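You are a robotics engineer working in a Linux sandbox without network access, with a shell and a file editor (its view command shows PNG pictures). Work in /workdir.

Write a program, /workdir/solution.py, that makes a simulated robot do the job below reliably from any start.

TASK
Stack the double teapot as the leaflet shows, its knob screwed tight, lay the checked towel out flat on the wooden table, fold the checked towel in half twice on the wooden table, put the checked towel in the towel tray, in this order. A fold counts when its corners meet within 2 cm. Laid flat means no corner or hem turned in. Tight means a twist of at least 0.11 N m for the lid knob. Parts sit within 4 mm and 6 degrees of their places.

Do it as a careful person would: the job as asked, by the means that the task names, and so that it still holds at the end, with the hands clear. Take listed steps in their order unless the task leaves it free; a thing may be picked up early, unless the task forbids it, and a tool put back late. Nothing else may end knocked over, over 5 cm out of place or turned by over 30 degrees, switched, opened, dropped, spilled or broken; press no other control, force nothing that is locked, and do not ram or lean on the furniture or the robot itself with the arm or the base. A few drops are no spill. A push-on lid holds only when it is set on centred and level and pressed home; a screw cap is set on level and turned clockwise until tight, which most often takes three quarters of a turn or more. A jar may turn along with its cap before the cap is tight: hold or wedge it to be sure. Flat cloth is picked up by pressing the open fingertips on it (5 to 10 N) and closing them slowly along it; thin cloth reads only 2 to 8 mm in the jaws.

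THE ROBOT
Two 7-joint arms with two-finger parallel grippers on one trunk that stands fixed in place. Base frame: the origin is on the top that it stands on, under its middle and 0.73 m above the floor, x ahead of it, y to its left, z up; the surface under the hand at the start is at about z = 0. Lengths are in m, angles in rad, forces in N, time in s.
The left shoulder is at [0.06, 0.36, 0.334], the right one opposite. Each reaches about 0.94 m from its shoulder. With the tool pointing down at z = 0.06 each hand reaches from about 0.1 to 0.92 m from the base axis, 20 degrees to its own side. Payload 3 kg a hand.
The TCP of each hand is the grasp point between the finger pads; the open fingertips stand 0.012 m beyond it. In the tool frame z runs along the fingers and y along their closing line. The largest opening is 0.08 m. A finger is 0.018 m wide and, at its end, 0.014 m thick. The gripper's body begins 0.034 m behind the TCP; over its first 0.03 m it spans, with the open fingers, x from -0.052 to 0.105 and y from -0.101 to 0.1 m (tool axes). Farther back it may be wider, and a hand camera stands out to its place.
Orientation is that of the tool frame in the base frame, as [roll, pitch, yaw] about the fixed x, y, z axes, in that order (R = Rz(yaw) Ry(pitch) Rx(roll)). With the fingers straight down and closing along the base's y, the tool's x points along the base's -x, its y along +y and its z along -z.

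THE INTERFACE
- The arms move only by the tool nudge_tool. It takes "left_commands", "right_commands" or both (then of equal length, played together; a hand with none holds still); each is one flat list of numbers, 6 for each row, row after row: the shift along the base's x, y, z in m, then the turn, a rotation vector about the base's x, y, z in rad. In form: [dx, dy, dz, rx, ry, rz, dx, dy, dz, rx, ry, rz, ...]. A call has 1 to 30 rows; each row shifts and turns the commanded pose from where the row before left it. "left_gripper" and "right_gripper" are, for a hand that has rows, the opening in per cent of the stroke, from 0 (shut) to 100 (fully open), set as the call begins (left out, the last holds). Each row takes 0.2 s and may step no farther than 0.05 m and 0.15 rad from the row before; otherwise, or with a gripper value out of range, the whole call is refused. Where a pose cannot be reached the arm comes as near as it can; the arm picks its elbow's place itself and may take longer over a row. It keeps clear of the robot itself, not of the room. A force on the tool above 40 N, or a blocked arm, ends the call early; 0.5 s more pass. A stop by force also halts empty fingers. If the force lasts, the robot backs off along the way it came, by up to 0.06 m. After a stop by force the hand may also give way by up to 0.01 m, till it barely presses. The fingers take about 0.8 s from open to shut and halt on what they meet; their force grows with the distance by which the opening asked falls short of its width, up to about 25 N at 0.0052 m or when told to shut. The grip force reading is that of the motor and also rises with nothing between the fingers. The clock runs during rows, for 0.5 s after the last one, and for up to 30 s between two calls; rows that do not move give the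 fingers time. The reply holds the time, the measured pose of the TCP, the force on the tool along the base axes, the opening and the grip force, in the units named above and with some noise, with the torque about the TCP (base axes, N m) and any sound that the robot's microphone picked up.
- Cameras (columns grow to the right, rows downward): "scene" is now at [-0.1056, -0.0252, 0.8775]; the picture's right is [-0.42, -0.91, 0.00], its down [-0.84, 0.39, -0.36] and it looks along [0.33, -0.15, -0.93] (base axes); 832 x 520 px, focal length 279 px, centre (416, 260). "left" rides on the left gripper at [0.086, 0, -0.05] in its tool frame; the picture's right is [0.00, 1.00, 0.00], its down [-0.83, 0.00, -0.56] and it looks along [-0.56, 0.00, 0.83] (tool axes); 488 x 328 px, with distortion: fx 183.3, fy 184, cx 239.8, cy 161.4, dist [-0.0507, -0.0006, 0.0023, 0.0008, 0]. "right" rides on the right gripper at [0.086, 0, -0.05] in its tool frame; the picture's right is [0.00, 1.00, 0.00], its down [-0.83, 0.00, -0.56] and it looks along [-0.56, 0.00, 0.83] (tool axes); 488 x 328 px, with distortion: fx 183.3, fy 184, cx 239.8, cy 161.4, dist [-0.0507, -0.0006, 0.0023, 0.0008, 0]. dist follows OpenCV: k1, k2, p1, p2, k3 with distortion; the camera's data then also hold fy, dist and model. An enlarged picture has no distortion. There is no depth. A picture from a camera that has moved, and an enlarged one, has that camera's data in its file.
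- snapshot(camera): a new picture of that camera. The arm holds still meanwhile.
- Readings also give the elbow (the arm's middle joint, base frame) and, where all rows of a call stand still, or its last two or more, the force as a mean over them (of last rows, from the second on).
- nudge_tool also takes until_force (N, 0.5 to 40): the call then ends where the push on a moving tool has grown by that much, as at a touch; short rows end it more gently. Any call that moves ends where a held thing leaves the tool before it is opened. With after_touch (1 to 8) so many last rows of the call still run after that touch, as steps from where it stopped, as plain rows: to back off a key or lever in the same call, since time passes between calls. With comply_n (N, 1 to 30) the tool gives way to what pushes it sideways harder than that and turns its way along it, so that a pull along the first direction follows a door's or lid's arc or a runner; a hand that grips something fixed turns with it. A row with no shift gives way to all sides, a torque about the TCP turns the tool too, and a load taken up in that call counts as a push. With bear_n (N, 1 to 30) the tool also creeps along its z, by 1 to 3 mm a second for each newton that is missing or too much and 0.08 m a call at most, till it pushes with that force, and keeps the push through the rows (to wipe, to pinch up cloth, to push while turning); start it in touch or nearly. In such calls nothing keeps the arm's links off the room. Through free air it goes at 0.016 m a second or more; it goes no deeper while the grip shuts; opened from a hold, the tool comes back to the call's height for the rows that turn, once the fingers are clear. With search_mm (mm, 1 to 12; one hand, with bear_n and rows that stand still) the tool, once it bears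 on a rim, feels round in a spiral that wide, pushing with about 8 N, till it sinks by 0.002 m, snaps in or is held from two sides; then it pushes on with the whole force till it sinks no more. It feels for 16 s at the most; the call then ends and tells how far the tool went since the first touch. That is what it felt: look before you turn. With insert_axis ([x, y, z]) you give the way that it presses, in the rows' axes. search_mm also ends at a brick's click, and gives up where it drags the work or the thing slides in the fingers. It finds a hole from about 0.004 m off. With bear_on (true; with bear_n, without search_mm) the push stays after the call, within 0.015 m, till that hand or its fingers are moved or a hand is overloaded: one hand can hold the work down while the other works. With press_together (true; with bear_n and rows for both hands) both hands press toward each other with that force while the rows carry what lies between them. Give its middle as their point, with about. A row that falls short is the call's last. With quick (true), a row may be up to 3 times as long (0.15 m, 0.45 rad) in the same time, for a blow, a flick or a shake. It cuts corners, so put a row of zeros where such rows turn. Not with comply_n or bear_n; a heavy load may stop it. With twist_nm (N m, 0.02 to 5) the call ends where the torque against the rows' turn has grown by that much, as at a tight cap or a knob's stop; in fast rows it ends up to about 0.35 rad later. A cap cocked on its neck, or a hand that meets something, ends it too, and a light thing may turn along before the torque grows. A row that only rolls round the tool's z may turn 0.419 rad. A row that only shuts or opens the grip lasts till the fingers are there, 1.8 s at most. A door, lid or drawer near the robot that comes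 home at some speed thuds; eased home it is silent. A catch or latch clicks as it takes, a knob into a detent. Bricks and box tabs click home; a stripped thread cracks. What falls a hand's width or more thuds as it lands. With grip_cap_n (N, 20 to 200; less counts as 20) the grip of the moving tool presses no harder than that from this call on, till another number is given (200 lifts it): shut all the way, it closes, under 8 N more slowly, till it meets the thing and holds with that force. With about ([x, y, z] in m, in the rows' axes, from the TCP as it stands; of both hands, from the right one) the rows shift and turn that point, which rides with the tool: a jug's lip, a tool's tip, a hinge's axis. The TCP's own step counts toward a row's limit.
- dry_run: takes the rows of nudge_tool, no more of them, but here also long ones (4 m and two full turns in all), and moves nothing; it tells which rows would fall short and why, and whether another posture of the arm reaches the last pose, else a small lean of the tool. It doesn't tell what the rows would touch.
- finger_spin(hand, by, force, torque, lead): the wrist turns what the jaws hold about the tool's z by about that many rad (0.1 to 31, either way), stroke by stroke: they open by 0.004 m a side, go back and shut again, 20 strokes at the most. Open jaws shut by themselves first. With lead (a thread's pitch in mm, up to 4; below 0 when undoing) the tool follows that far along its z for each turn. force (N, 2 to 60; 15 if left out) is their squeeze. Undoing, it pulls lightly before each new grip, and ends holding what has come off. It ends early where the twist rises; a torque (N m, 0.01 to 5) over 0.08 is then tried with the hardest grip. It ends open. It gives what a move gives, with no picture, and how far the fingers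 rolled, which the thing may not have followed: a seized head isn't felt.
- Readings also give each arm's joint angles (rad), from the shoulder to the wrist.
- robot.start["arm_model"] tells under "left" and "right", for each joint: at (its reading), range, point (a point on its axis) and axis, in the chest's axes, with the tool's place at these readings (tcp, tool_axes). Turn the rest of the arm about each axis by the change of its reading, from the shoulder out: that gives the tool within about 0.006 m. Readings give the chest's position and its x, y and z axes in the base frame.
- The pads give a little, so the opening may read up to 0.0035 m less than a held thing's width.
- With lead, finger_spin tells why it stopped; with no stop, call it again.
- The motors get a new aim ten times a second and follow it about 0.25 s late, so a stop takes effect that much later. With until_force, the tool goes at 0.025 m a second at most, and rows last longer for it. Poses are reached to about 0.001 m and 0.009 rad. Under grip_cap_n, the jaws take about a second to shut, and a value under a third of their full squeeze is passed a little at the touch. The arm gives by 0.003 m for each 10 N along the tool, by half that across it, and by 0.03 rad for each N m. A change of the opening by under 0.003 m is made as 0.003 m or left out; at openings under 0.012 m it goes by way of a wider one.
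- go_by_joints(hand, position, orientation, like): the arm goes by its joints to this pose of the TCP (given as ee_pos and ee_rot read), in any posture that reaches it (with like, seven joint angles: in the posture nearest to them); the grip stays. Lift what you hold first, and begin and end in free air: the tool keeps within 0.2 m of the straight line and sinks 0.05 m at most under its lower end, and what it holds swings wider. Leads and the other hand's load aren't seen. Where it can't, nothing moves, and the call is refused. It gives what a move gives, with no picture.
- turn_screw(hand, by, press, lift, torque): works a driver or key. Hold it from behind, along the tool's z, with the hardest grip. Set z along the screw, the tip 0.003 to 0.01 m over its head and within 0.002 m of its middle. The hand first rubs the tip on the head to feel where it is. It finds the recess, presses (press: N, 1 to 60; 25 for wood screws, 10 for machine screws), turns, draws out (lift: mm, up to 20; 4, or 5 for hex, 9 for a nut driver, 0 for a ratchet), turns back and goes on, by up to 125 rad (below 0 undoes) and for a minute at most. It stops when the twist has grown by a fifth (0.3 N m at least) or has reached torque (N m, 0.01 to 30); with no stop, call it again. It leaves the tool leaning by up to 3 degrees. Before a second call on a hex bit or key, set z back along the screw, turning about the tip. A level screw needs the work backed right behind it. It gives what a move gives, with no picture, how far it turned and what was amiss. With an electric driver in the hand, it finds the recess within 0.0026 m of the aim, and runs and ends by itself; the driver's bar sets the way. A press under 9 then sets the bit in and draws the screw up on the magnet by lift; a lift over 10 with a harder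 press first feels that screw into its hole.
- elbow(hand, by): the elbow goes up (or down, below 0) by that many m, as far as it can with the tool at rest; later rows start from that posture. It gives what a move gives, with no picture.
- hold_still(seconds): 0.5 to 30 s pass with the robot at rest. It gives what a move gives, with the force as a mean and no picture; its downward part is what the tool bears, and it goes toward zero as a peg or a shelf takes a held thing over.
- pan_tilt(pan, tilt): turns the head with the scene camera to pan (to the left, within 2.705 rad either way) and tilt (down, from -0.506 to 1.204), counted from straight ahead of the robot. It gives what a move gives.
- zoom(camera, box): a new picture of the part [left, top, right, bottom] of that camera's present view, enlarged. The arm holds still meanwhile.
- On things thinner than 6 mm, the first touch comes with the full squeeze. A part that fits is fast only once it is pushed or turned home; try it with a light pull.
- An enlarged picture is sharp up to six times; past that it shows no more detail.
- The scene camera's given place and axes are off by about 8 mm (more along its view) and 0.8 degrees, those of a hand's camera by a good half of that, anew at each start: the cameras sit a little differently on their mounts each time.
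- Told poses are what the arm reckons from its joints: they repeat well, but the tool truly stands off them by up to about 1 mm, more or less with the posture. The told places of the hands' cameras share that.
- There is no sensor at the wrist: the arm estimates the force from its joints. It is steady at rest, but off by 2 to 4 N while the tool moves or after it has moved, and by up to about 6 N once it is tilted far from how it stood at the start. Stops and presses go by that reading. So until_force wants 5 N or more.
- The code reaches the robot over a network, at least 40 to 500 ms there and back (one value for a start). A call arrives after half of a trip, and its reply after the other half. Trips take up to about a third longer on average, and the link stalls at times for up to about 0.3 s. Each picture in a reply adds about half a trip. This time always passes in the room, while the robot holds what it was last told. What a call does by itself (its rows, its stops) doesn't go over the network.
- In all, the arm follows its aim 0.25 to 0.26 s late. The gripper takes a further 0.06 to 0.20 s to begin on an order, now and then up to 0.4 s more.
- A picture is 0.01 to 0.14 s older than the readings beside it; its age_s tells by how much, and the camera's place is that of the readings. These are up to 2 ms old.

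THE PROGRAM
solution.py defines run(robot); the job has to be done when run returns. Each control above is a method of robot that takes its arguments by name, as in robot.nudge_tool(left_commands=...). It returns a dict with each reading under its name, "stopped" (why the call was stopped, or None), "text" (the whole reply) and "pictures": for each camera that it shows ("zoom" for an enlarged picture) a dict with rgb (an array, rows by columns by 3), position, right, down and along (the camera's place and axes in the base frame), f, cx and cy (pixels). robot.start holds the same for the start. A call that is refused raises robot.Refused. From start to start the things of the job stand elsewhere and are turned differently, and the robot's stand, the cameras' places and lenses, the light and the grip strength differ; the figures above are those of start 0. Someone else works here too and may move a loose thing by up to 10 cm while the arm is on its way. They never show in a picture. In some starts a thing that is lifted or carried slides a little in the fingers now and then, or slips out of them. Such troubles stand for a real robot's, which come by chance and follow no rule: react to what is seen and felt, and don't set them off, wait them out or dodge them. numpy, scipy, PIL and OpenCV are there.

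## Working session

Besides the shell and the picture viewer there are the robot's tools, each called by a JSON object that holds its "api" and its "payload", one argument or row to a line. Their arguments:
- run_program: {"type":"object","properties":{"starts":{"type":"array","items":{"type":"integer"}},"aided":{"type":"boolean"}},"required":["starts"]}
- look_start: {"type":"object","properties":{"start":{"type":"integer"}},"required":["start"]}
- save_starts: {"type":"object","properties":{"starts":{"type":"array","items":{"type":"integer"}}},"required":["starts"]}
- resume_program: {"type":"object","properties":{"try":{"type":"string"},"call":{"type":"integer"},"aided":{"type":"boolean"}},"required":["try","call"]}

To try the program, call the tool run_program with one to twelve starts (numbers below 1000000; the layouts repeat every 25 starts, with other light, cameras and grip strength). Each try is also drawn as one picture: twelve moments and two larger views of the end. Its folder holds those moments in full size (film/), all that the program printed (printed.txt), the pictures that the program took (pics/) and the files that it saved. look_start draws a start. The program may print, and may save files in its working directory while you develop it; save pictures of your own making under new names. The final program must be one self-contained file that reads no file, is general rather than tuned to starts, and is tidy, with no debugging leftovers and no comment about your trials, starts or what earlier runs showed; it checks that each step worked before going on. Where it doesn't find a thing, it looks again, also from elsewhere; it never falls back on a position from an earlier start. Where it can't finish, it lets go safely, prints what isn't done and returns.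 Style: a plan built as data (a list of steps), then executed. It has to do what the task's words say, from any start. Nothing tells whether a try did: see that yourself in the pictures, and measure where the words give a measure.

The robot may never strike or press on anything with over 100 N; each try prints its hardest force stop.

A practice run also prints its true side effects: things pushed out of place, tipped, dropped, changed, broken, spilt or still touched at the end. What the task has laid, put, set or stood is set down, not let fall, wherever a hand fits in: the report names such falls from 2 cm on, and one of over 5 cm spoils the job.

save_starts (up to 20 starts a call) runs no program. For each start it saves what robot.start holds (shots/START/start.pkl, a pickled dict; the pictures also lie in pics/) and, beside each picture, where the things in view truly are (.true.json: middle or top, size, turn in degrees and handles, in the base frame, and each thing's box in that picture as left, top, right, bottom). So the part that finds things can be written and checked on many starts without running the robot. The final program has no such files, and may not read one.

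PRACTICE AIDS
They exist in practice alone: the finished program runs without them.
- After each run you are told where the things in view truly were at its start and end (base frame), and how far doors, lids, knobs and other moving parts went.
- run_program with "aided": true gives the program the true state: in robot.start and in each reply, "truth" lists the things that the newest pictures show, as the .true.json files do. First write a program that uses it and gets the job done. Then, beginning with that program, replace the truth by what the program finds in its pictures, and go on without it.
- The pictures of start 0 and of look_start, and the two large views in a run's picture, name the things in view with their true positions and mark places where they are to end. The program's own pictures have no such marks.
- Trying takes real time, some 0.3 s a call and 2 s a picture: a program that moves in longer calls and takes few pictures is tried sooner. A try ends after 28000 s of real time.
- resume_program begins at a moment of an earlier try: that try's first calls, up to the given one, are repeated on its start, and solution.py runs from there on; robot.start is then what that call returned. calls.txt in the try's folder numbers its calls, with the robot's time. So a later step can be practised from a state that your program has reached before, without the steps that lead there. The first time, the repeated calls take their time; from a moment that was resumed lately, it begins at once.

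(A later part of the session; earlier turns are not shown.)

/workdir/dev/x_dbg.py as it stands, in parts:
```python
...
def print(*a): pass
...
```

```bash
cd /workdir; cat src/a_geom.py src/b_arm.py src/g_scene.py src/k_outline.py; cat dev/x_w.py dev/x_sc.py dev/points.txt; cat mx
```

```text
import contextlib
import itertools
from collections import namedtuple

import cv2
import numpy as np
from scipy.ndimage import gaussian_filter1d, minimum_filter1d
from scipy.optimize import least_squares
from scipy.spatial import cKDTree
from scipy.spatial.transform import Rotation

# ---------------------------------------------------------------- geometry

UP = np.array([0.0, 0.0, 1.0])
Pose = namedtuple("Pose", "p R")
rad = np.radians


class Trouble(Exception):
    """A step did not work out and may be tried again."""


class Undone(Trouble):
    """What an earlier step achieved no longer holds."""


def norm(v):
    return np.linalg.norm(v, axis=-1)


def unit(v):
    v = np.asarray(v, float)
    return v / np.maximum(norm(v), 1e-12)[..., None]


def wrap(angle):
    return (angle + np.pi) % (2 * np.pi) - np.pi


def heading(angle):
    angle = np.asarray(angle, float)
    return np.stack([np.cos(angle), np.sin(angle), 0 * angle], -1)


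def bearing(v):
    return np.arctan2(v[..., 1], v[..., 0])


def at_height(p, z):
    return np.array([p[0], p[1], z])


def level(v):
    return unit(at_height(v, 0))


def leaning(direction, angle):
    return np.sin(angle) * direction - np.cos(angle) * UP


def turn(rotvec):
    return Rotation.from_rotvec(rotvec).as_matrix()


def turned(angle):
    return turn(UP * angle)


def rotvec(R):
    return Rotation.from_matrix(R).as_rotvec()


def angle_between(a, b):
    return np.arctan2(norm(np.cross(a, b)), np.dot(a, b))


def swing(a, b):
    """The least rotation that takes direction a to direction b."""
    return turn(unit(np.cross(a, b)) * angle_between(a, b))


def tool_rot(yaw, pointing=-UP):
    """Tool axes with the camera side toward yaw, leaned so that the fingers point as given."""
    c, s = np.cos(yaw), np.sin(yaw)
    return swing(-UP, pointing) @ np.array([[c, s, 0], [s, -c, 0], [0, 0, -1.0]])


def tool_yaw(R):
    return bearing(swing(R[:, 2], -UP) @ R[:, 0])


def compose(a, b):
    return Pose(a.p + a.R @ b.p, a.R @ b.R)


def inverse(a):
    return Pose(-a.R.T @ a.p, a.R.T)


def shifted(pose, by):
    return Pose(pose.p + by, pose.R)


def about(pose, pivot, R):
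    """The pose turned about a point, with both the point and the turn given in its own frame."""
    return compose(pose, Pose(pivot - R @ pivot, R))


def carry(pose, points):
    return pose.p + np.asarray(points) @ pose.R.T


# ---------------------------------------------------------------- arms

UPPER_ARM, FOREARM, WRIST_BACK, WRIST_SIDE = 0.3266, 0.3928, 0.207, 0.088
STROKE = 0.08


class Rig:
    """The robot with its latest readings."""

    def __init__(self, robot):
        self.robot = robot
        self.state = dict(robot.start)
        self.left, self.right = Arm(self, "left", rad(135)), Arm(self, "right", rad(225))

    def call(self, control, **arguments):
        reply = getattr(self.robot, control)(**arguments)
        self.state.update(reply)
        return reply

    def play(self, rows, gap=None, **options):
        """Plays rows, given by arm. Tells whether a stop that was asked for ended them."""
        count = len(next(iter(rows.values())))
        for part in np.array_split(np.arange(count), (count + 29) // 30):
            arguments = dict(options)
            for arm, own in rows.items():
                arguments[arm.name + "_commands"] = np.asarray(own, float)[part].ravel().tolist()
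                if gap is not None:
                    arguments[arm.name + "_gripper"] = float(np.clip(100 * gap / STROKE, 0, 100))
            stopped = self.call("nudge_tool", **arguments)["stopped"]
            if stopped and ("as was asked" in stopped or "by the amount" in stopped):
                return True
            if stopped:
                raise Trouble(stopped)
        return False

    def follow(self, paths, speed=0.22, **options):
        """Moves arms together through their poses, easing in and out at each."""
        rows = {arm: [] for arm in paths}
        last = {arm: arm.pose for arm in paths}
        for goals in zip(*paths.values()):
            legs = {arm: arm.leg(last[arm], goal) for arm, goal in zip(paths, goals)}
            for arm, own in paced(legs, speed).items():
                rows[arm] += own
            last = dict(zip(paths, goals))
        self.play(rows, **options)
        for arm, goal in last.items():
            if norm(arm.pose.p - goal.p) > 0.015:
                raise Trouble("the %s arm falls short" % arm.name)

    def allows(self, paths):
        """Asks the robot whether its arms could go through these poses."""
        rows = {arm.name + "_commands": np.ravel([row_between(a, b) for a, b in zip([arm.pose] + poses, poses)]).tolist()
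                for arm, poses in paths.items()}
        return not any("fall short" in key for key in self.robot.dry_run(**rows))


def row_between(a, b):
    return np.r_[b.p - a.p, rotvec(b.R @ a.R.T)]


def paced(legs, speed):
    """Rows for legs (functions from 0..1 to poses) that start and end slowly."""
    effort = 0.0
    for leg in legs.values():
        poses = [leg(u) for u in np.linspace(0, 1, 9)]
        steps = np.array([row_between(a, b) for a, b in zip(poses, poses[1:])])
        effort = max(effort, 8 * norm(steps[:, :3]).max() / (0.2 * speed), 8 * norm(steps[:, 3:]).max() / 0.14)
    for count in itertools.count(1):
        shares = np.minimum(0.5 * np.minimum(np.arange(1, count + 1), np.arange(count, 0, -1)), 1.0)
        if shares.sum() >= effort:
            break
    marks = np.r_[0, np.cumsum(shares) / shares.sum()]
    poses = {arm: [leg(u) for u in marks] for arm, leg in legs.items()}
    return {arm: [row_between(a, b) for a, b in zip(own, own[1:])] for arm, own in poses.items()}


class Arm:
    def __init__(self, rig, name, middle_yaw):
        self.rig, self.name, self.middle_yaw = rig, name, middle_yaw
        self.shoulder = np.array(rig.state["chest position"]) + rig.state["arm_model"][name]["point"][0]
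        self.mount, self.wood, self.load = np.zeros(6), None, None

    def reading(self, key):
        return np.array(self.rig.state[self.name + "_" + key], float)

    @property
    def pose(self):
        return Pose(self.reading("ee_pos"), Rotation.from_euler("xyz", self.reading("ee_rot")).as_matrix())

    @property
    def gap(self):
        return float(self.reading("finger_gap"))

    def azimuth(self, p):
        return bearing(p - self.shoulder)

    def radius(self, p):
        return norm((p - self.shoulder)[:2])

    def roll(self, pose):
        """How far the last joint stands from the middle of its range."""
        return wrap(tool_yaw(pose.R) - self.azimuth(pose.p) - self.middle_yaw)

    def joints(self, pose):
        """Elbow and wrist for a pose, and how far the wrist is from the shoulder."""
        outward = unit(np.cross(pose.R[:, 2], heading(self.azimuth(pose.p) - np.pi / 2))) * -1
        wrist = pose.p - WRIST_BACK * pose.R[:, 2] - WRIST_SIDE * outward
        span, along = norm(wrist - self.shoulder), unit(wrist - self.shoulder)
        run = min((UPPER_ARM ** 2 - FOREARM ** 2 + span ** 2) / (2 * span), UPPER_ARM)
        rise = np.sqrt(max(UPPER_ARM ** 2 - run ** 2, 0))
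        return self.shoulder + run * along + rise * unit(UP - along[2] * along), wrist, span

    def strain(self, pose):
        """1 where the arm would be stretched too far, -1 where it would be cramped or its elbow swing far back, else 0."""
        elbow, _, span = self.joints(pose)
        return int(span > 0.712) - int(span < 0.215 or (elbow - self.shoulder) @ heading(self.azimuth(pose.p)) < -0.165)

    def reaches(self, pose):
        return not self.strain(pose) and abs(self.roll(pose)) < rad(152)

    def leg(self, a, b):
        """The way between two poses: straight if short, else round the shoulder."""
        start, sweep = self.azimuth(a.p), wrap(self.azimuth(b.p) - self.azimuth(a.p))
        yaw, spin = tool_yaw(a.R), sweep + self.roll(b) - self.roll(a)
        near = min(self.radius(a.p), self.radius(b.p))
        curved = self.radius((a.p + b.p) / 2) < min(near, 0.36) - 0.01

        def pose_at(u):
            p = a.p + u * (b.p - a.p)
            if curved:
                reach = self.radius(a.p) + u * (self.radius(b.p) - self.radius(a.p))
                p = at_height(self.shoulder + reach * heading(start + u * sweep), p[2])
            return Pose(p, tool_rot(yaw + u * spin, unit((1 - u) * a.R[:, 2] + u * b.R[:, 2])))

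        return pose_at

    def go(self, *poses, **options):
        return self.rig.follow({self: poses}, **options)

    def nudge(self, by, count=1, spin=0.0, rest=0, **options):
        rows = [np.r_[np.asarray(by) / count, UP * spin / count]] * count + [np.zeros(6)] * rest
        return self.rig.play({self: rows}, **options)

    def set_gap(self, gap):
        self.nudge(0 * UP, gap=gap)
        return self.gap


# ---------------------------------------------------------------- what stands where, and ways round it

def box_distance(points, low, high):
    beyond = np.maximum(low - points, points - high)
    return norm(np.maximum(beyond, 0)) + np.minimum(beyond.max(-1), 0)


def segment_distance(points, a, b):
    share = np.clip((points - a) @ (b - a) / ((b - a) @ (b - a) + 1e-12), 0, 1)
    return norm(points - a - share[:, None] * (b - a))


def within_reach(arm, pose):
    """The pose, drawn toward the shoulder or pushed from it till the arm reaches it."""
    step = -0.008 * arm.strain(pose) * heading(arm.azimuth(pose.p))
    for _ in range(40):
        if not arm.strain(pose):
            break
        pose = shifted(pose, step)
    return pose


class Scene:
    """The robot and all that it knows of the table."""

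    def __init__(self, robot):
        self.rig = Rig(robot)
        self.left, self.right = self.arms = self.rig.left, self.rig.right
        self.table = self.board = self.leaflet = self.tray = self.towel = self.outline = None
        self.things, self.stacked = {}, [KETTLE]

    def obstacles(self, things=None, without=()):
        """Points on all that stands on the table."""
        things = self.things if things is None else things
        solids = [(pose, kind.solid) for kind, pose in things.items() if kind not in without]
        solids += [(self.leaflet, LEAFLET_SOLID), (self.tray, TRAY_RIM)]
        return np.vstack([-UP] + [carry(pose, points) for pose, points in solids if pose is not None])

    def off_board(self, points):
        """How far points are outside the board's outline."""
        if self.board is None:
            return np.ones(points.shape[:-1])
        return box_distance(carry(inverse(self.board), points)[..., :2], -BOARD_HALF, BOARD_HALF)

    def headroom(self, tool, gap):
        """How far the fingers, and the rest of the hand, are above table and board."""
        corners = carry(tool, np.array([box(*corner) for corner in hand_boxes(gap)]))
        heights = (corners[..., 2] - BOARD_TOP * (self.off_board(corners) < 0.003)).min(1)
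        return heights[:4].min(), heights[4:].min()

    def room(self, arm, tool, gap, points):
        """The least distance from the hand and the arm to the points."""
        elbow, wrist, _ = arm.joints(tool)
        knuckle = tool.p - WRIST_BACK * tool.R[:, 2]
        links = min(segment_distance(points, a, b).min() - radius
                    for a, b, radius in ((knuckle, wrist, 0.065), (wrist, elbow, 0.07), (elbow, arm.shoulder, 0.08)))
        local = carry(inverse(tool), points[norm(points - tool.p) < 0.25])
        hand = box_distance(local[:, None], *hand_boxes(gap).transpose(1, 0, 2)).min(initial=0.1)
        return min(links, hand, wrist[2] - 0.08, self.headroom(tool, gap)[1])

    def travel(self, arm, goal, **options):
        """Moves the arm to the goal by the lowest way that is clear, also for what it holds."""
        points, gap = self.obstacles(), max(arm.gap, options.get("gap", 0))
        tree, ways = cKDTree(points), []

        def room(tool):
            held = 1.0 if arm.load is None else tree.query(carry(compose(tool, arm.load.pose), arm.load.kind.solid))[0].min()
            return min(held, self.room(arm, tool, gap, points))

        start = arm.pose
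        ends = [(end.p, 0.7 * room(end) - 0.001) for end in (start, goal)]
        for height in (0, 0.12, 0.17, 0.22, 0.27, 0.32, 0.38):
            stops = [within_reach(arm, Pose(at_height(end.p, height), end.R)) for end in (start, goal) if height > end.p[2] + 0.01] + [goal]
            poses = [arm.leg(a, b)(u) for a, b in zip([start] + stops, stops)
                     for u in np.linspace(0, 1, 3 + int(norm(b.p - a.p) / 0.02 + abs(arm.roll(b) - arm.roll(a)) / 0.2))]
            slack = min(room(pose) - min([0.02] + [least + 0.15 * norm(pose.p - p) for p, least in ends]) for pose in poses)
            ways.append((slack, stops))
            if slack >= 0:
                break
        slack, stops = best(ways)[0]
        if slack < -0.012:
            raise Trouble("no clear way for the %s arm" % arm.name)
        arm.go(*stops, **options)


# ---------------------------------------------------------------- seeing the towel

LONG, SHORT = 0.392, 0.292
STEP = 0.002


class Outline:
    """The towel's border, anticlockwise in even steps, as far as a view shows it."""

    def __init__(self, view, middle, reach, colour="cloth", cell=0.0015, height=0.003):
        axis = np.arange(-reach, reach, cell)
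        points = at_height(middle, height) + np.stack(np.meshgrid(axis, axis, [0.0]), -1)[:, :, 0]
        checks = grown(view.paint("check", points), -0.002 / cell)
        mask = view.paint(colour, points) & grown(checks, 0.03 / cell)
        for cells in (-1, 3, -5, 3):
            mask = grown(mask, cells)
        mask = largest(mask)
        if mask.sum() * cell ** 2 < 0.001:
            raise Trouble("the towel is not in view")
        border = max(cv2.findContours(mask.astype(np.uint8), cv2.RETR_EXTERNAL, cv2.CHAIN_APPROX_NONE)[0], key=len)[::-1, 0]
        line = gaussian_filter1d(points[border[:, 1], border[:, 0]] * [1, 1, 0], 0.002 / cell, axis=0, mode="wrap")
        run = np.r_[0, np.cumsum(norm(np.diff(line, axis=0)))]
        picks = np.searchsorted(run, np.arange(0, run[-1], STEP))
        clear = grown(np.pad(view.sees(points)[1:-1, 1:-1], 1), -0.005 / cell)
        self.points, self.seen = line[picks], clear[border[picks, 1], border[picks, 0]]
        self.area, self.middle = cv2.contourArea(border) * cell ** 2, points[mask].mean(0) * [1, 1, 0]

    def between(self, first, last):
        return np.roll(self.points, -first, 0)[:(last - first) % len(self.points)]

    def tip(self, index, near=4, far=20):
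        """The corner near a point of the border: where the lines of its two legs, from near to far steps off, cross."""
        legs = [np.array_split(self.points[(index + side * np.arange(near, far)) % len(self.points)], 2) for side in (1, -1)]
        (a, u), (b, v) = [(np.vstack(leg).mean(0), unit(leg[1].mean(0) - leg[0].mean(0))) for leg in legs]
        crossing = np.cross(u, v)[2]
        return a + u * np.cross(b - a, v)[2] / crossing if crossing > 0.5 else self.points[index]

    def blunt(self, corner):
        """How much of a corner is missing."""
        return norm(self.points - self.tip(norm(self.points - corner).argmin(), 14, 40)).min()

    def farthest(self, direction):
        return int(np.where(self.seen, self.points @ direction, -np.inf).argmax())

    def corners(self):
        """Where the border turns sharply outward."""
        ahead, behind = (unit(np.roll(self.points, -side * 18, 0) - self.points) for side in (1, -1))
        angles = np.arctan2(np.cross(ahead, behind)[:, 2], (ahead * behind).sum(1)) % (2 * np.pi)
        return np.flatnonzero((angles == minimum_filter1d(angles, 36, mode="wrap")) & (angles < rad(118)) & self.seen)

    def corner_near(self, point):
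        tips = [self.tip(index) for index in self.corners()]
        if not tips or norm(tips - point).min() > 0.04:
            raise Trouble("a corner of the towel is not where it should be")
        return tips[norm(tips - point).argmin()]

    def hems(self):
        """The short sides that lie stretched out, smoothest first, each as its two corners in clockwise order."""
        found = []
        for first, last in itertools.permutations(self.corners(), 2):
            ends, points = np.array([self.tip(last), self.tip(first)]), self.between(first, last)
            roughness = np.median(np.abs(np.cross(unit(ends[1] - ends[0]), points - ends[0])[:, 2]))
            if abs(norm(ends[1] - ends[0]) - SHORT) < 0.025 and roughness < 0.006:
                found.append((roughness + 0.3 * abs(norm(ends[1] - ends[0]) - SHORT), ends))
        return [ends for _, ends in sorted(found, key=lambda hem: hem[0])]

    def quadrangle(self, along):
        """The four corners, anticlockwise from the one that lies back along the direction and to its right."""
        angle = rad(cv2.minAreaRect(self.points[:, :2].astype(np.float32))[2])
        angle = bearing(along) + wrap(4 * (angle - bearing(along))) / 4
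        return np.array([self.tip(self.farthest(heading(angle + rad(45 + 90 * i)))) for i in (2, 3, 0, 1)])

    def halfway(self, point, axis):
        """The middle between the borders to either side of a point on the axis."""
        across = np.cross(axis, UP)
        offsets = (self.points[np.abs((self.points - point) @ axis) < 0.02] - point) @ across
        return point + across * (offsets[offsets > 0].mean() + offsets[offsets < 0].mean()) / 2

    def misfit(self, corners):
        """How far the border is from the figure with these corners, and the corners from the border."""
        sides = np.min([segment_distance(self.points, a, b) for a, b in zip(corners, np.roll(corners, 1, 0))], axis=0)
        return max(sides.max(), cKDTree(self.points).query(corners)[0].max())

    def still_lies(self, arm, point):
        """Whether the arm's camera shows cloth and bare table round the point where the outline has them."""
        spots = at_height(point, 0.003) + sheet([-0.07, -0.07, 0], [0.14, 0, 0], [0, 0.14, 0], 0.005)
        view, border = look(arm, spots), self.points[:, :2].astype(np.float32)
        spots = spots[view.sees(spots)]
        depths = np.array([cv2.pointPolygonTest(border, spot[:2].tolist(), True) for spot in spots])
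        bare = view.paint("wood", spots)
        return (bare & (depths > 0.008)).sum() + (view.paint("check", spots) & (depths < -0.022)).sum() < 10


def sides_of(corners):
    """The lengths of a quadrangle's sides, from its first corner on."""
    return norm(np.roll(corners, -1, 0) - corners)


def corner_in_view(arm, near, direction):
    """The corner of the towel that lies on the table toward the direction, as the arm's camera sees it from where it is."""
    outline = Outline(look(arm, at_height(near, 0.003) + box([-0.08, -0.08, 0], [0.08, 0.08, 0])), near, 0.09, "cool")
    return outline.corner_near(outline.points[outline.farthest(direction)])


def see_towel(scene, reach=0.25):
    """The towel's whole outline from above; also looks for it where it is not expected."""
    table = scene.table
    scene.travel(scene.left, PARKED, gap=STROKE)
    places = [scene.towel + a * table.along + b * table.out for a, b in ((0, 0), (-0.2, 0), (0.1, -0.15))]
    for height in (0.24 + reach / 2, 0.46, 0.46, 0.46):
        scene.travel(scene.right, overhead(scene, scene.towel, height), gap=STROKE)
        view = look_at_patch(scene, scene.towel, reach, reach)
        try:
            outline = Outline(view, scene.towel, 1.4 * reach)
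        except Trouble:
            places.append(places.pop(0))
            scene.towel, reach = places[0], 0.35
            continue
        scene.towel, reach = outline.middle, max(reach, 0.3)
        if outline.seen.all():
            table.measure_edge(view, outline.middle)
            return outline
    raise Trouble("the towel is not wholly in view")


import json
_D={}
def rec(sc,label,**k):
    if 'checked towel' not in _TR: return
    T=sc.table; B=np.array([T.along,T.out,UP]).T; f=lambda p:np.round(1000*np.asarray(p)@B,1).tolist()
    _D.setdefault(label,[]).append(dict(C=f(truth()),top=_TR['checked towel']['top_z'],l=f(sc.left.pose.p),r=f(sc.right.pose.p),g=[sc.left.gap,sc.right.gap],c=_N[0],t=sc.rig.state['t'],**{a:f(b) for a,b in k.items()})); json.dump(_D,open('data.json','w'))
def stage(sc,label):
    if label in('laid','let'): return
    sc.right.rig.call('zoom',camera='right',box=[100,110,424,328]); rec(sc,label)
def seen(sc,corner): sc.corner=corner; rec(sc,'seen',corner=corner)
_wrap('look_at_towel',lambda r,sc,*a:rec(sc,'look',quad=r))
def towel_only(robot,*more):
    sc=fake_scene(robot,min(_M,key=lambda n:9*(n%25!=which(robot))+n) if which(robot) in _M else None)
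    carry_out(sc,[Step('lay',lay_flat,(),2),Step('fold once',fold_once,(),1),Step('fold again',fold_twice,(),1)]+[Step(f.__name__,f,(),1) for f in more])
    return sc
_lies=lies
def lies(sc,form):
    # loose teapot parts lie beside the towel only in towel-only runs
    if form is SPREAD or not LOOSE: return _lies(sc,form)
    m=Outline.misfit; Outline.misfit=lambda *a:0
    try: return _lies(sc,form)
    finally: Outline.misfit=m
LOOSE=True
def stage(sc,label):
    if label in('closing','hung') or label[:4] in('held','at e'): sc.right.rig.call('zoom',camera='right',box=[60,81,428,328]); C=truth()
    else: C=tiny(sc,at=sc.right.pose.p*[1,1,0],r=0.2)
    log(label,spread(C),ts(C-C[2]*[1,1,0]),'c2',ts(C[2]),'tcp',ts(sc.right.pose.p),'g%.1f c%d'%(1000*sc.right.gap,_N[0]))
def seen(sc,corner): log('corner',ts(corner))
095:6:29 095:1:48 095:13:29
100:31:299
108:31:329
112:112:249 112:105:249 112:119:254 112:104:297
095:5:39 095:12:40
119:5:25 119:6:26
120:5:49
123:5:78
120:5:38
124:5:91
136:5:42 136:5:51
139:5:56
#!/bin/bash
cd /workdir; python dev/gen.py; ./mk dev/x_dbg.py dev/x_state.py dev/x_t.py "$@" dev/x_e.py
```

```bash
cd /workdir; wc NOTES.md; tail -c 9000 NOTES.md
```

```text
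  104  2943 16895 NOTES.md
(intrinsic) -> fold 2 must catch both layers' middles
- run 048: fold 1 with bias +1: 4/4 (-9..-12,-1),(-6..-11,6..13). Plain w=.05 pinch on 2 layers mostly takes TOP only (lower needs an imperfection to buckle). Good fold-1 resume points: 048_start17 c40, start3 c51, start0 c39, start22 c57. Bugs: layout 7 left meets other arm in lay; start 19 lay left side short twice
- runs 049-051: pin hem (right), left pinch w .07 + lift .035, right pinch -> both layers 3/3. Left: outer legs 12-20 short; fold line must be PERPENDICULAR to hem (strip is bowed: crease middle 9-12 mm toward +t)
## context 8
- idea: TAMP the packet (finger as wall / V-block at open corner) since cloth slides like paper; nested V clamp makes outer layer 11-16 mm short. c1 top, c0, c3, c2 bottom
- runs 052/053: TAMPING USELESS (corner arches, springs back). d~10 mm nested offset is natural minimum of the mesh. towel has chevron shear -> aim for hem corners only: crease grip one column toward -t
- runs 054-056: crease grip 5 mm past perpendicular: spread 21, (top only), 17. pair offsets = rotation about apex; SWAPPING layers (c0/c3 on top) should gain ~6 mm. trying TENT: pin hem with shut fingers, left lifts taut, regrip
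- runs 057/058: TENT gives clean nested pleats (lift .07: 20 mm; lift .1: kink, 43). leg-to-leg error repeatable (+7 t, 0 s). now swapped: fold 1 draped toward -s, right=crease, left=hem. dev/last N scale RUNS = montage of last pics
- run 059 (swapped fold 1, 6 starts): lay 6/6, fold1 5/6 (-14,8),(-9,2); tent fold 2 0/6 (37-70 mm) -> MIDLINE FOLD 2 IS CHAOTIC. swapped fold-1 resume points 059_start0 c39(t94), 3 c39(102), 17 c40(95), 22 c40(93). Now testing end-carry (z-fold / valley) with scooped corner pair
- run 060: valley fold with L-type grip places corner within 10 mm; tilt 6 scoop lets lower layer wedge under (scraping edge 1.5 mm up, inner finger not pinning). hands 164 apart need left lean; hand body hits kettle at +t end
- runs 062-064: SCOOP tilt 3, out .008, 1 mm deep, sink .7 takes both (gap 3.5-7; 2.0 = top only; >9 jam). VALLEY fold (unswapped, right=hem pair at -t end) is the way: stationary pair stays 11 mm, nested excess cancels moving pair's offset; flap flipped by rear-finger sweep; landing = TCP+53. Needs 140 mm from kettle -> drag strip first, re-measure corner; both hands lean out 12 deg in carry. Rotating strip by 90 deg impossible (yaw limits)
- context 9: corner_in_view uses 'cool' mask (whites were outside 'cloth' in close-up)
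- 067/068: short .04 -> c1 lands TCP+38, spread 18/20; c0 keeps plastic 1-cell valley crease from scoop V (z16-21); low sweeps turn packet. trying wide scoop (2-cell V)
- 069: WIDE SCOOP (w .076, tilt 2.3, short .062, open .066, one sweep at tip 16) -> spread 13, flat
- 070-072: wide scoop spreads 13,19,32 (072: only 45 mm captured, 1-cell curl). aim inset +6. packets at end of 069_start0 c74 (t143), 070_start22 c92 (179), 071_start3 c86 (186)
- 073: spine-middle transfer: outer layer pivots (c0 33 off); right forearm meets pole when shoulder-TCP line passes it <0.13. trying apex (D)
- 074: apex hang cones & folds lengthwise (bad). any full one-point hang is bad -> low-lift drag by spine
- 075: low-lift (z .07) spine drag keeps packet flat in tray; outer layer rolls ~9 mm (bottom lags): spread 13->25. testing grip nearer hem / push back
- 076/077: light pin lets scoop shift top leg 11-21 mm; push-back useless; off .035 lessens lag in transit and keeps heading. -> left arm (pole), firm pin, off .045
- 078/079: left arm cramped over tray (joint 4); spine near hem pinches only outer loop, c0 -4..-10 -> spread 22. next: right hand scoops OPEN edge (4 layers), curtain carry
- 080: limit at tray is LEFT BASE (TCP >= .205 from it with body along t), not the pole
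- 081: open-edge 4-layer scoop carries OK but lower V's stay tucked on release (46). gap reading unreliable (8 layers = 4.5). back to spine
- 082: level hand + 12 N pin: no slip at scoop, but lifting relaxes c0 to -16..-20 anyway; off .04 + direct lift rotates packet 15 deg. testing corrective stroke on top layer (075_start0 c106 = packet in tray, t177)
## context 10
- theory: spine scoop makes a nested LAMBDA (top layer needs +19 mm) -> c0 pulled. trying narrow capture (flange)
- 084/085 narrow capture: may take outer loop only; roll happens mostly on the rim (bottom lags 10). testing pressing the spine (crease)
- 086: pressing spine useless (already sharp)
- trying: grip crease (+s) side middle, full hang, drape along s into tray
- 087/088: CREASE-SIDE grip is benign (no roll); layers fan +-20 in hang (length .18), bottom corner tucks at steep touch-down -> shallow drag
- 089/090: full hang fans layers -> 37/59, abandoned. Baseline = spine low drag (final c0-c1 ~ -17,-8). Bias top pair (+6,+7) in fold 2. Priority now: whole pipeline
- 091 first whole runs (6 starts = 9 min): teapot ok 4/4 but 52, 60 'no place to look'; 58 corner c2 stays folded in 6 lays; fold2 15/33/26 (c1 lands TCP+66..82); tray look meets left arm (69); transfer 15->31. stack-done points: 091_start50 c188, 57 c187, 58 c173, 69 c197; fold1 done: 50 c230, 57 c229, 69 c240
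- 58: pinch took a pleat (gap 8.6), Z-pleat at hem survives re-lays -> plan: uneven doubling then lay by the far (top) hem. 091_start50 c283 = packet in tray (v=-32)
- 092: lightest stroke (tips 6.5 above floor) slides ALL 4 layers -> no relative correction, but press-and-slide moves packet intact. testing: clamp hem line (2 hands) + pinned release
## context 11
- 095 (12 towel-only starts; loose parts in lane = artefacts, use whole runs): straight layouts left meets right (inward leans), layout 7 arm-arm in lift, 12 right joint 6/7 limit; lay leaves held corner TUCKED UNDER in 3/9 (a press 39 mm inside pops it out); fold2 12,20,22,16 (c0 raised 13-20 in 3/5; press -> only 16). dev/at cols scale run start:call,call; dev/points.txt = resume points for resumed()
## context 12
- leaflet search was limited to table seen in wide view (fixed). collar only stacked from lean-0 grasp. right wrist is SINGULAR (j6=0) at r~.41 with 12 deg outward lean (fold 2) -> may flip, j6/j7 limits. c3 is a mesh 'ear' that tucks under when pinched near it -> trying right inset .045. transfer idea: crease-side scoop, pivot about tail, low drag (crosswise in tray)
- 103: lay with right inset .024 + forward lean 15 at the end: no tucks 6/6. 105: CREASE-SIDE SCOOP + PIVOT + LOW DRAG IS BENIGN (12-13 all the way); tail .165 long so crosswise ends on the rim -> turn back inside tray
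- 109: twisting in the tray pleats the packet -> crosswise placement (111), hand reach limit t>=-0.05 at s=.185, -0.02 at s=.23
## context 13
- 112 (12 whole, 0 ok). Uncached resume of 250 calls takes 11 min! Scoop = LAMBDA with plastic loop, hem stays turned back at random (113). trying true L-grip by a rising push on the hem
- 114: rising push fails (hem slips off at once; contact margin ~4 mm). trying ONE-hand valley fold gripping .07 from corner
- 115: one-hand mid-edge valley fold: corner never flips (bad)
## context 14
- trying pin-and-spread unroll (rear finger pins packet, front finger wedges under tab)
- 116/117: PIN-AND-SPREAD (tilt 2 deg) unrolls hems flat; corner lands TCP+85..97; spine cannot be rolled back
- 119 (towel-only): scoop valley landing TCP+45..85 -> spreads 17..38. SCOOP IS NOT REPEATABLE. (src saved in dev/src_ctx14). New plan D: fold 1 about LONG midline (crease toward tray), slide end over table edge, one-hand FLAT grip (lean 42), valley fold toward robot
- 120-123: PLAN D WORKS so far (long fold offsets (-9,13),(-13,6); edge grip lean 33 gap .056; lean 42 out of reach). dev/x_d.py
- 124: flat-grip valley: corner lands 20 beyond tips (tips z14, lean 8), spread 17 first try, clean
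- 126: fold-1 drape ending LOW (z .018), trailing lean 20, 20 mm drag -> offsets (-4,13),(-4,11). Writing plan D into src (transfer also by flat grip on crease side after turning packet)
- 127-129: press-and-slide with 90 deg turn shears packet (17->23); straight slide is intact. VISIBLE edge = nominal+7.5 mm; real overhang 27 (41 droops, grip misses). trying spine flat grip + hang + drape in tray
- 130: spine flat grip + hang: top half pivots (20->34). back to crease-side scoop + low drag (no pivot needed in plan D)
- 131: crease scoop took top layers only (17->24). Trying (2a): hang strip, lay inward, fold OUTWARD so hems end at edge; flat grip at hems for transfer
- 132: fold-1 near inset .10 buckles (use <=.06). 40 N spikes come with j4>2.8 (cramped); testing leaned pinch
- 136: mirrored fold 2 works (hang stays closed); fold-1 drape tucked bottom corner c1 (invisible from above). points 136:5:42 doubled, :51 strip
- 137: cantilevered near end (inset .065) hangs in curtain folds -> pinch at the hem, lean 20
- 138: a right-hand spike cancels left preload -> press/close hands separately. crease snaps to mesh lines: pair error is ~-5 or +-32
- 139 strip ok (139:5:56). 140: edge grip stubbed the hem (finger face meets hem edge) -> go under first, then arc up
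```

```bash
cd /workdir; cat dev/x_t.py | head -80; cat dev/x_e.py; cat dev/last; cat sm; cat runs/141*/log.txt | tail -30
```

```text
# ---- towel harness
_L={0: [0.5923, 0.0338, 0.3231], 1: [0.6083, -0.0785, 0.3212], 2: [0.4851, -0.0084, 0.3271], 3: [0.6003, -0.0188, 0.306], 4: [0.6047, 0.0371, 0.3303], 5: [0.4834, -0.0389, 0.3798], 6: [0.6394, 0.0254, 0.3905], 7: [0.5347, 0.0123, 0.3251], 8: [0.5367, -0.0232, 0.3087], 9: [0.5669, 0.0525, 0.3565], 10: [0.557, -0.0549, 0.3454], 11: [0.5328, 0.0478, 0.3874], 12: [0.5755, 0.0202, 0.2984], 13: [0.6123, 0.01, 0.343], 14: [0.4835, -0.0402, 0.3624], 15: [0.6558, 0.0258, 0.3743], 16: [0.6169, -0.0519, 0.2944], 17: [0.5571, -0.0508, 0.3551], 18: [0.5583, -0.0457, 0.3456], 19: [0.5971, -0.0014, 0.3179], 20: [0.5279, -0.0221, 0.2838], 21: [0.4845, 0.0264, 0.3851], 22: [0.5513, -0.0948, 0.3177], 23: [0.4846, 0.0174, 0.3115], 24: [0.5566, -0.0557, 0.3205]}
def which(robot): return min(_L,key=lambda s:np.linalg.norm(np.array(_L[s])-robot.start['left_ee_pos']))
def ts(p):
    T=_S[0].table; return str(np.round(np.asarray(p)@np.array([T.along,T.out,UP]).T*1000).astype(int).tolist()).replace(' ','')
def truth(): return np.array(_TR['checked towel']['own_corners'])
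def spread(C): return int(1000*max(norm(a-b) for a in C for b in C))
def _look(r,sc,*a):
    m='%.4f %s mis %.0f c%d'%(sc.outline.area,np.round(1000*sides_of(r)).astype(int),1000*sc.outline.misfit(r),_N[0])
    if 'checked towel' in _TR:
        C=truth(); A=sc.outline.area
        if A>0.09: m+=' open %s top %s z %s'%(_TR['checked towel']['lies_open'],_TR['checked towel']['top_z'],(1000*C[[0,3],2]).astype(int))
        elif norm(C[0]-C[3])<0.08 and norm(C[0]-C[1])>0.3: m+=' F1 %s %s e%.0f'%(ts(C[0]-C[3]),ts(C[1]-C[2]),1000*sc.table.edge)
        elif spread(C)<250: m+=' F2 %d %s z%.0f'%(spread(C),ts(C-C[2]*[1,1,0]),1000*_TR['checked towel']['top_z'])
    if sc.outline.area>0.075 or 'F' in m or sc.outline.area<0.05: log('  see',m)
_wrap('look_at_towel',_look)
_wrap('pinch',lambda r,sc,g,*a:log('  pinch',*['%s %.1f %s'%(a.name[0],1000*a.gap,a.noted) for a in g]))
def note(g):
    for a in g: a.noted='(F%.0f z%.1f)'%(a.reading('wrist_force')[2],1000*(a.pose.p[2]-g[a].p[2]))
_wrap('slide',lambda r,sc,p,*a:log('  slide',ts(p[-1].p-p[0].p)))
def peek(a): a.rig.call('zoom',camera=a.name,box=[120,110,360,271])
def quick_survey(sc):
    PARTS.clear(); survey(sc); T=sc.table
    if 0: log('edge err %.0f facing %.1f'%(1000*(T.edge-np.array(_TR['wooden table']['top'])@T.out-0.395),np.degrees(T.facing)+90-_TR['wooden table']['yaw']),'tray',sc.tray is not None and ts(sc.tray.p-at_height(_TR['towel tray'].get('top',_TR['towel tray'].get('centre')),0)),'leaflet',sc.leaflet is not None)
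    sc.right.go(within_reach(sc.right,Pose(at_height(sc.right.pose.p,0.3),sc.right.pose.R))); sc.things=finished_stack(sc)
def fake_scene(robot,n=None):
    """scene from the truth of start n (< 25); calibrates the camera unless an earlier run did"""
    n=which(robot) if n is None else n; w=_W[n%25]; sc=Scene(robot); sc.n=n; P=lambda k,z=0,a=0:Pose(at_height(w[k],z),turned(rad(w[k][2]+a)))
    tb=sc.table=Table.__new__(Table); f=rad(w['table'][2]-90); tb.facing=f; tb.out,tb.along=heading(f),heading(f-np.pi/2); tb.edge=P('table').p@tb.out+0.402
    sc.board=P('board',0,-90); l=P('leaflet',0,-90); sc.leaflet=shifted(l,l.R@[0.0965,0,0]); sc.tray=P('tray'); k=P('kettle',BOARD_TOP); sc.things[KETTLE]=shifted(k,0.0017*k.R[:,0])
    if n in _M: sc.right.mount,sc.right.wood=np.array(_M[n][0]),np.array(_M[n][1])
    else:
        sc.travel(sc.left,PARKED,gap=STROKE); sc.travel(sc.right,overhead(sc,in_lane(sc,0.25,0)),gap=STROKE); look(sc.right); calibrate(sc)
        __import__('json').dump([sc.right.mount.tolist(),sc.right.wood.tolist()],open('mount.json','w'))
        sc.right.go(within_reach(sc.right,Pose(at_height(sc.right.pose.p,0.3),sc.right.pose.R)))
    for kind in HANDLING: sc.things[kind]=seat_of(kind,sc.things)
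    sc.towel=in_lane(sc,0.2,0); return sc
def tiny(sc,at=None,r=0.2):
    P=getattr(sc,'cam',None) or sc.rig.call('snapshot',camera='scene')['pictures']['scene']; sc.cam=P
    d=(sc.towel if at is None else at)-np.array(P['position']); z=d@P['along']; u=P['f']*(d@P['right'])/z+P['cx']; v=P['f']*(d@P['down'])/z+P['cy']; r=P['f']*r/z
    sc.rig.call('zoom',camera='scene',box=[int(x) for x in (max(u-1.6*r,0),max(v-r,0),u+1.6*r,v+r)]); return truth()
def resumed(robot,back=0.14):
    n,name=_R[min(_R,key=lambda t:abs(t-robot.start['t']))]; sc=fake_scene(robot,n); sc.towel=in_lane(sc,back,0); log('from',name); return sc
def state(sc,label,arm=None):
    C=tiny(sc,r=0.16); o=getattr(sc,'origin',None)
    if o is None: o=sc.origin=C[0]*[1,1,0]
    log('  ',label,spread(C),ts(C-o)); return C
def packet(robot,n):
    sc=fake_scene(robot,n); sc.towel=in_lane(sc,0.14,0); return sc
def shove(sc,arm,start,way,steps,gap,cam=None,label='push',z=0.0005):
    cam=way if cam is None else cam
    grip=max((grip_at(start,cam*s) for s in (1,-1)),key=lambda g:-abs(arm.roll(g)))
    sc.travel(arm,shifted(grip,UP*0.03),gap=gap); press_on(arm,grip,0); arm.nudge(UP*z,1)
    for d in steps:
        persist(arm.go,shifted(arm.pose,way*d),speed=0.03); state(sc,label)
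    peek(arm)
    arm.go(shifted(arm.pose,-way*0.008),within_reach(arm,shifted(arm.pose,UP*0.05-way*0.008)),speed=0.1)
def rel(sc,label,o=None):
    C=tiny(sc,r=0.2); log('  ',label,ts(C-(sc.right.pose.p*[1,1,0] if o is None else o))); return C
def seen(sc,corner):
    sc.corner=corner
    if 'checked towel' in _TR: C=truth(); log('  corner',ts(C[2:]-corner),'held',ts(C[:2]-sc.right.pose.p))
def stage(sc,label):
    if label not in STAGES: return
    sc.right.rig.call('zoom',camera='right',box=[0,30,488,358-30]) if label in('held','up','down','free') else peek(sc.right)
    if 'checked towel' in _TR: C=truth(); o=getattr(sc,'corner',C[2]*[1,1,0]); log('  ',label,spread(C),ts(C-o),'tcp',ts(min(sc.arms,key=lambda a:norm(a.pose.p-o)).pose.p-o))
def probe(sc,label):
    if not getattr(sc,'probing',0): return
    sc.right.rig.call('zoom',camera='right',box=[60,70,420,312]); C=truth()
    log('  ',label,ts(C-sc.base),'F%.0f z%.1f'%(sc.right.reading('wrist_force')[2],1000*(sc.right.pose.p[2]-TIPS)))
STAGES=('held',)
def run(robot):
    sc=resumed(robot,0.21); fold_twice(sc)
#!/bin/bash
# last N scale RUN... : montage of the last N pictures of each run folder
n=$1; sc=$2; shift 2; f=""
for r in "$@"; do for d in /workdir/runs/${r}*; do f="$f $(ls $d/pics/*.png | tail -$n)"; done; done
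G=${G:-0.8} python /workdir/dev/mont.py /workdir/pics/m0.png ${C:-$n} $sc $f
#!/bin/bash
# sm RUN [width]: compact logs
/workdir/lg $1 ${2:-140} | grep -v "spike" | sed 's/ (F[-0-9]* z[-0-9.]*)//g; s/ the towel out flat//; s/the towel //g; s/ open \([0-9.]*\) top / o\1 t/; s/  */ /g; s/ok the c[0-9]* that.*tight c/STACK c/; s/ok things.* screw c/STACK c/;s/TROUBLE/!!/; s/ hem \[[-0-9,]*\]//; s/see 0\./see ./' | grep -v "^[0-9]* ok [a-z]* c[0-9]*$" | awk '/^--/{printf "\n%s: ",substr($2,10); next}{sub(/^[0-9]+ /,""); printf "%s; ",$0}'; echo
123 from 139:5:56
125   see 0.0600 [145 410 139 397] mis 22 c3 F1 [-5,12,0] [1,13,0] e412
138   slide [-13,48,0]
143   see 0.0596 [144 401 140 405] mis 21 c12 F1 [-6,13,-2] [1,13,0] e413
152 at edge 2 408 [[-6,408,-5],[1,13,1],[0,0,1],[-1,395,-3]] c2 [407,34,1] tcp [325,398,-2] g79.9 c17
154 closing 408 [[-6,408,-4],[1,13,1],[0,0,1],[-1,396,-2]] c2 [407,34,1] tcp [325,405,9] g62.0 c19
156 closing 408 [[-6,408,4],[1,13,1],[0,0,1],[-1,396,1]] c2 [407,34,1] tcp [325,409,19] g44.0 c21
158 closing 406 [[-7,406,12],[1,13,1],[0,0,1],[-3,396,5]] c2 [407,34,1] tcp [326,408,24] g28.0 c23
160 closing 405 [[-8,405,10],[1,13,1],[0,0,1],[-4,396,3]] c2 [407,34,1] tcp [326,411,20] g14.0 c25
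162 closing 405 [[-11,405,13],[1,13,1],[0,0,1],[-6,397,5]] c2 [407,38,1] tcp [325,417,18] g2.9 c27
164 held 2 404 [[-11,404,16],[1,12,1],[0,0,1],[-7,396,7]] c2 [407,40,1] tcp [325,417,20] g2.9 c29
170 hung 403 [[-28,92,404],[-8,4,20],[0,0,12],[-27,91,392]] c2 [395,413,12] tcp [325,451,402] g2.8 c31
174 touch 383 [[-31,-23,354],[-11,3,-19],[0,0,-28],[-29,-25,339]] c2 [402,425,-28] tcp [326,351,352] g2.8 c34
181 half 228 [[-36,-144,180],[-13,-6,4],[0,0,6],[-35,-146,162]] c2 [406,376,6] tcp [325,181,177] g2.8 c36
181 corner [407,376,0]
189 end 30 [[-25,17,8],[-11,-6,3],[0,0,4],[-14,-6,4]] c2 [406,378,4] tcp [337,362,26] g2.9 c40
197   see 0.0311 [172 216 121 201] mis 13 c45 F2 25 [[-20,16,1],[-13,-6,3],[0,0,3],[-12,-2,3]] z27
```

```bash
cd /workdir; ls runs/141*/pics | tail -12
```

```text
117_scene.png
118_zoom.json
118_zoom.png
120_zoom.json
120_zoom.png
121_zoom.json
121_zoom.png
125_zoom.json
125_zoom.png
131_zoom.json
131_zoom.png
```

```bash
cd /workdir; C=3 dev/last 6 0.9 141; python -c "
from PIL import Image; print(Image.open('/workdir/pics/m0.png').size)"
```

```text
(1317, 590)
```

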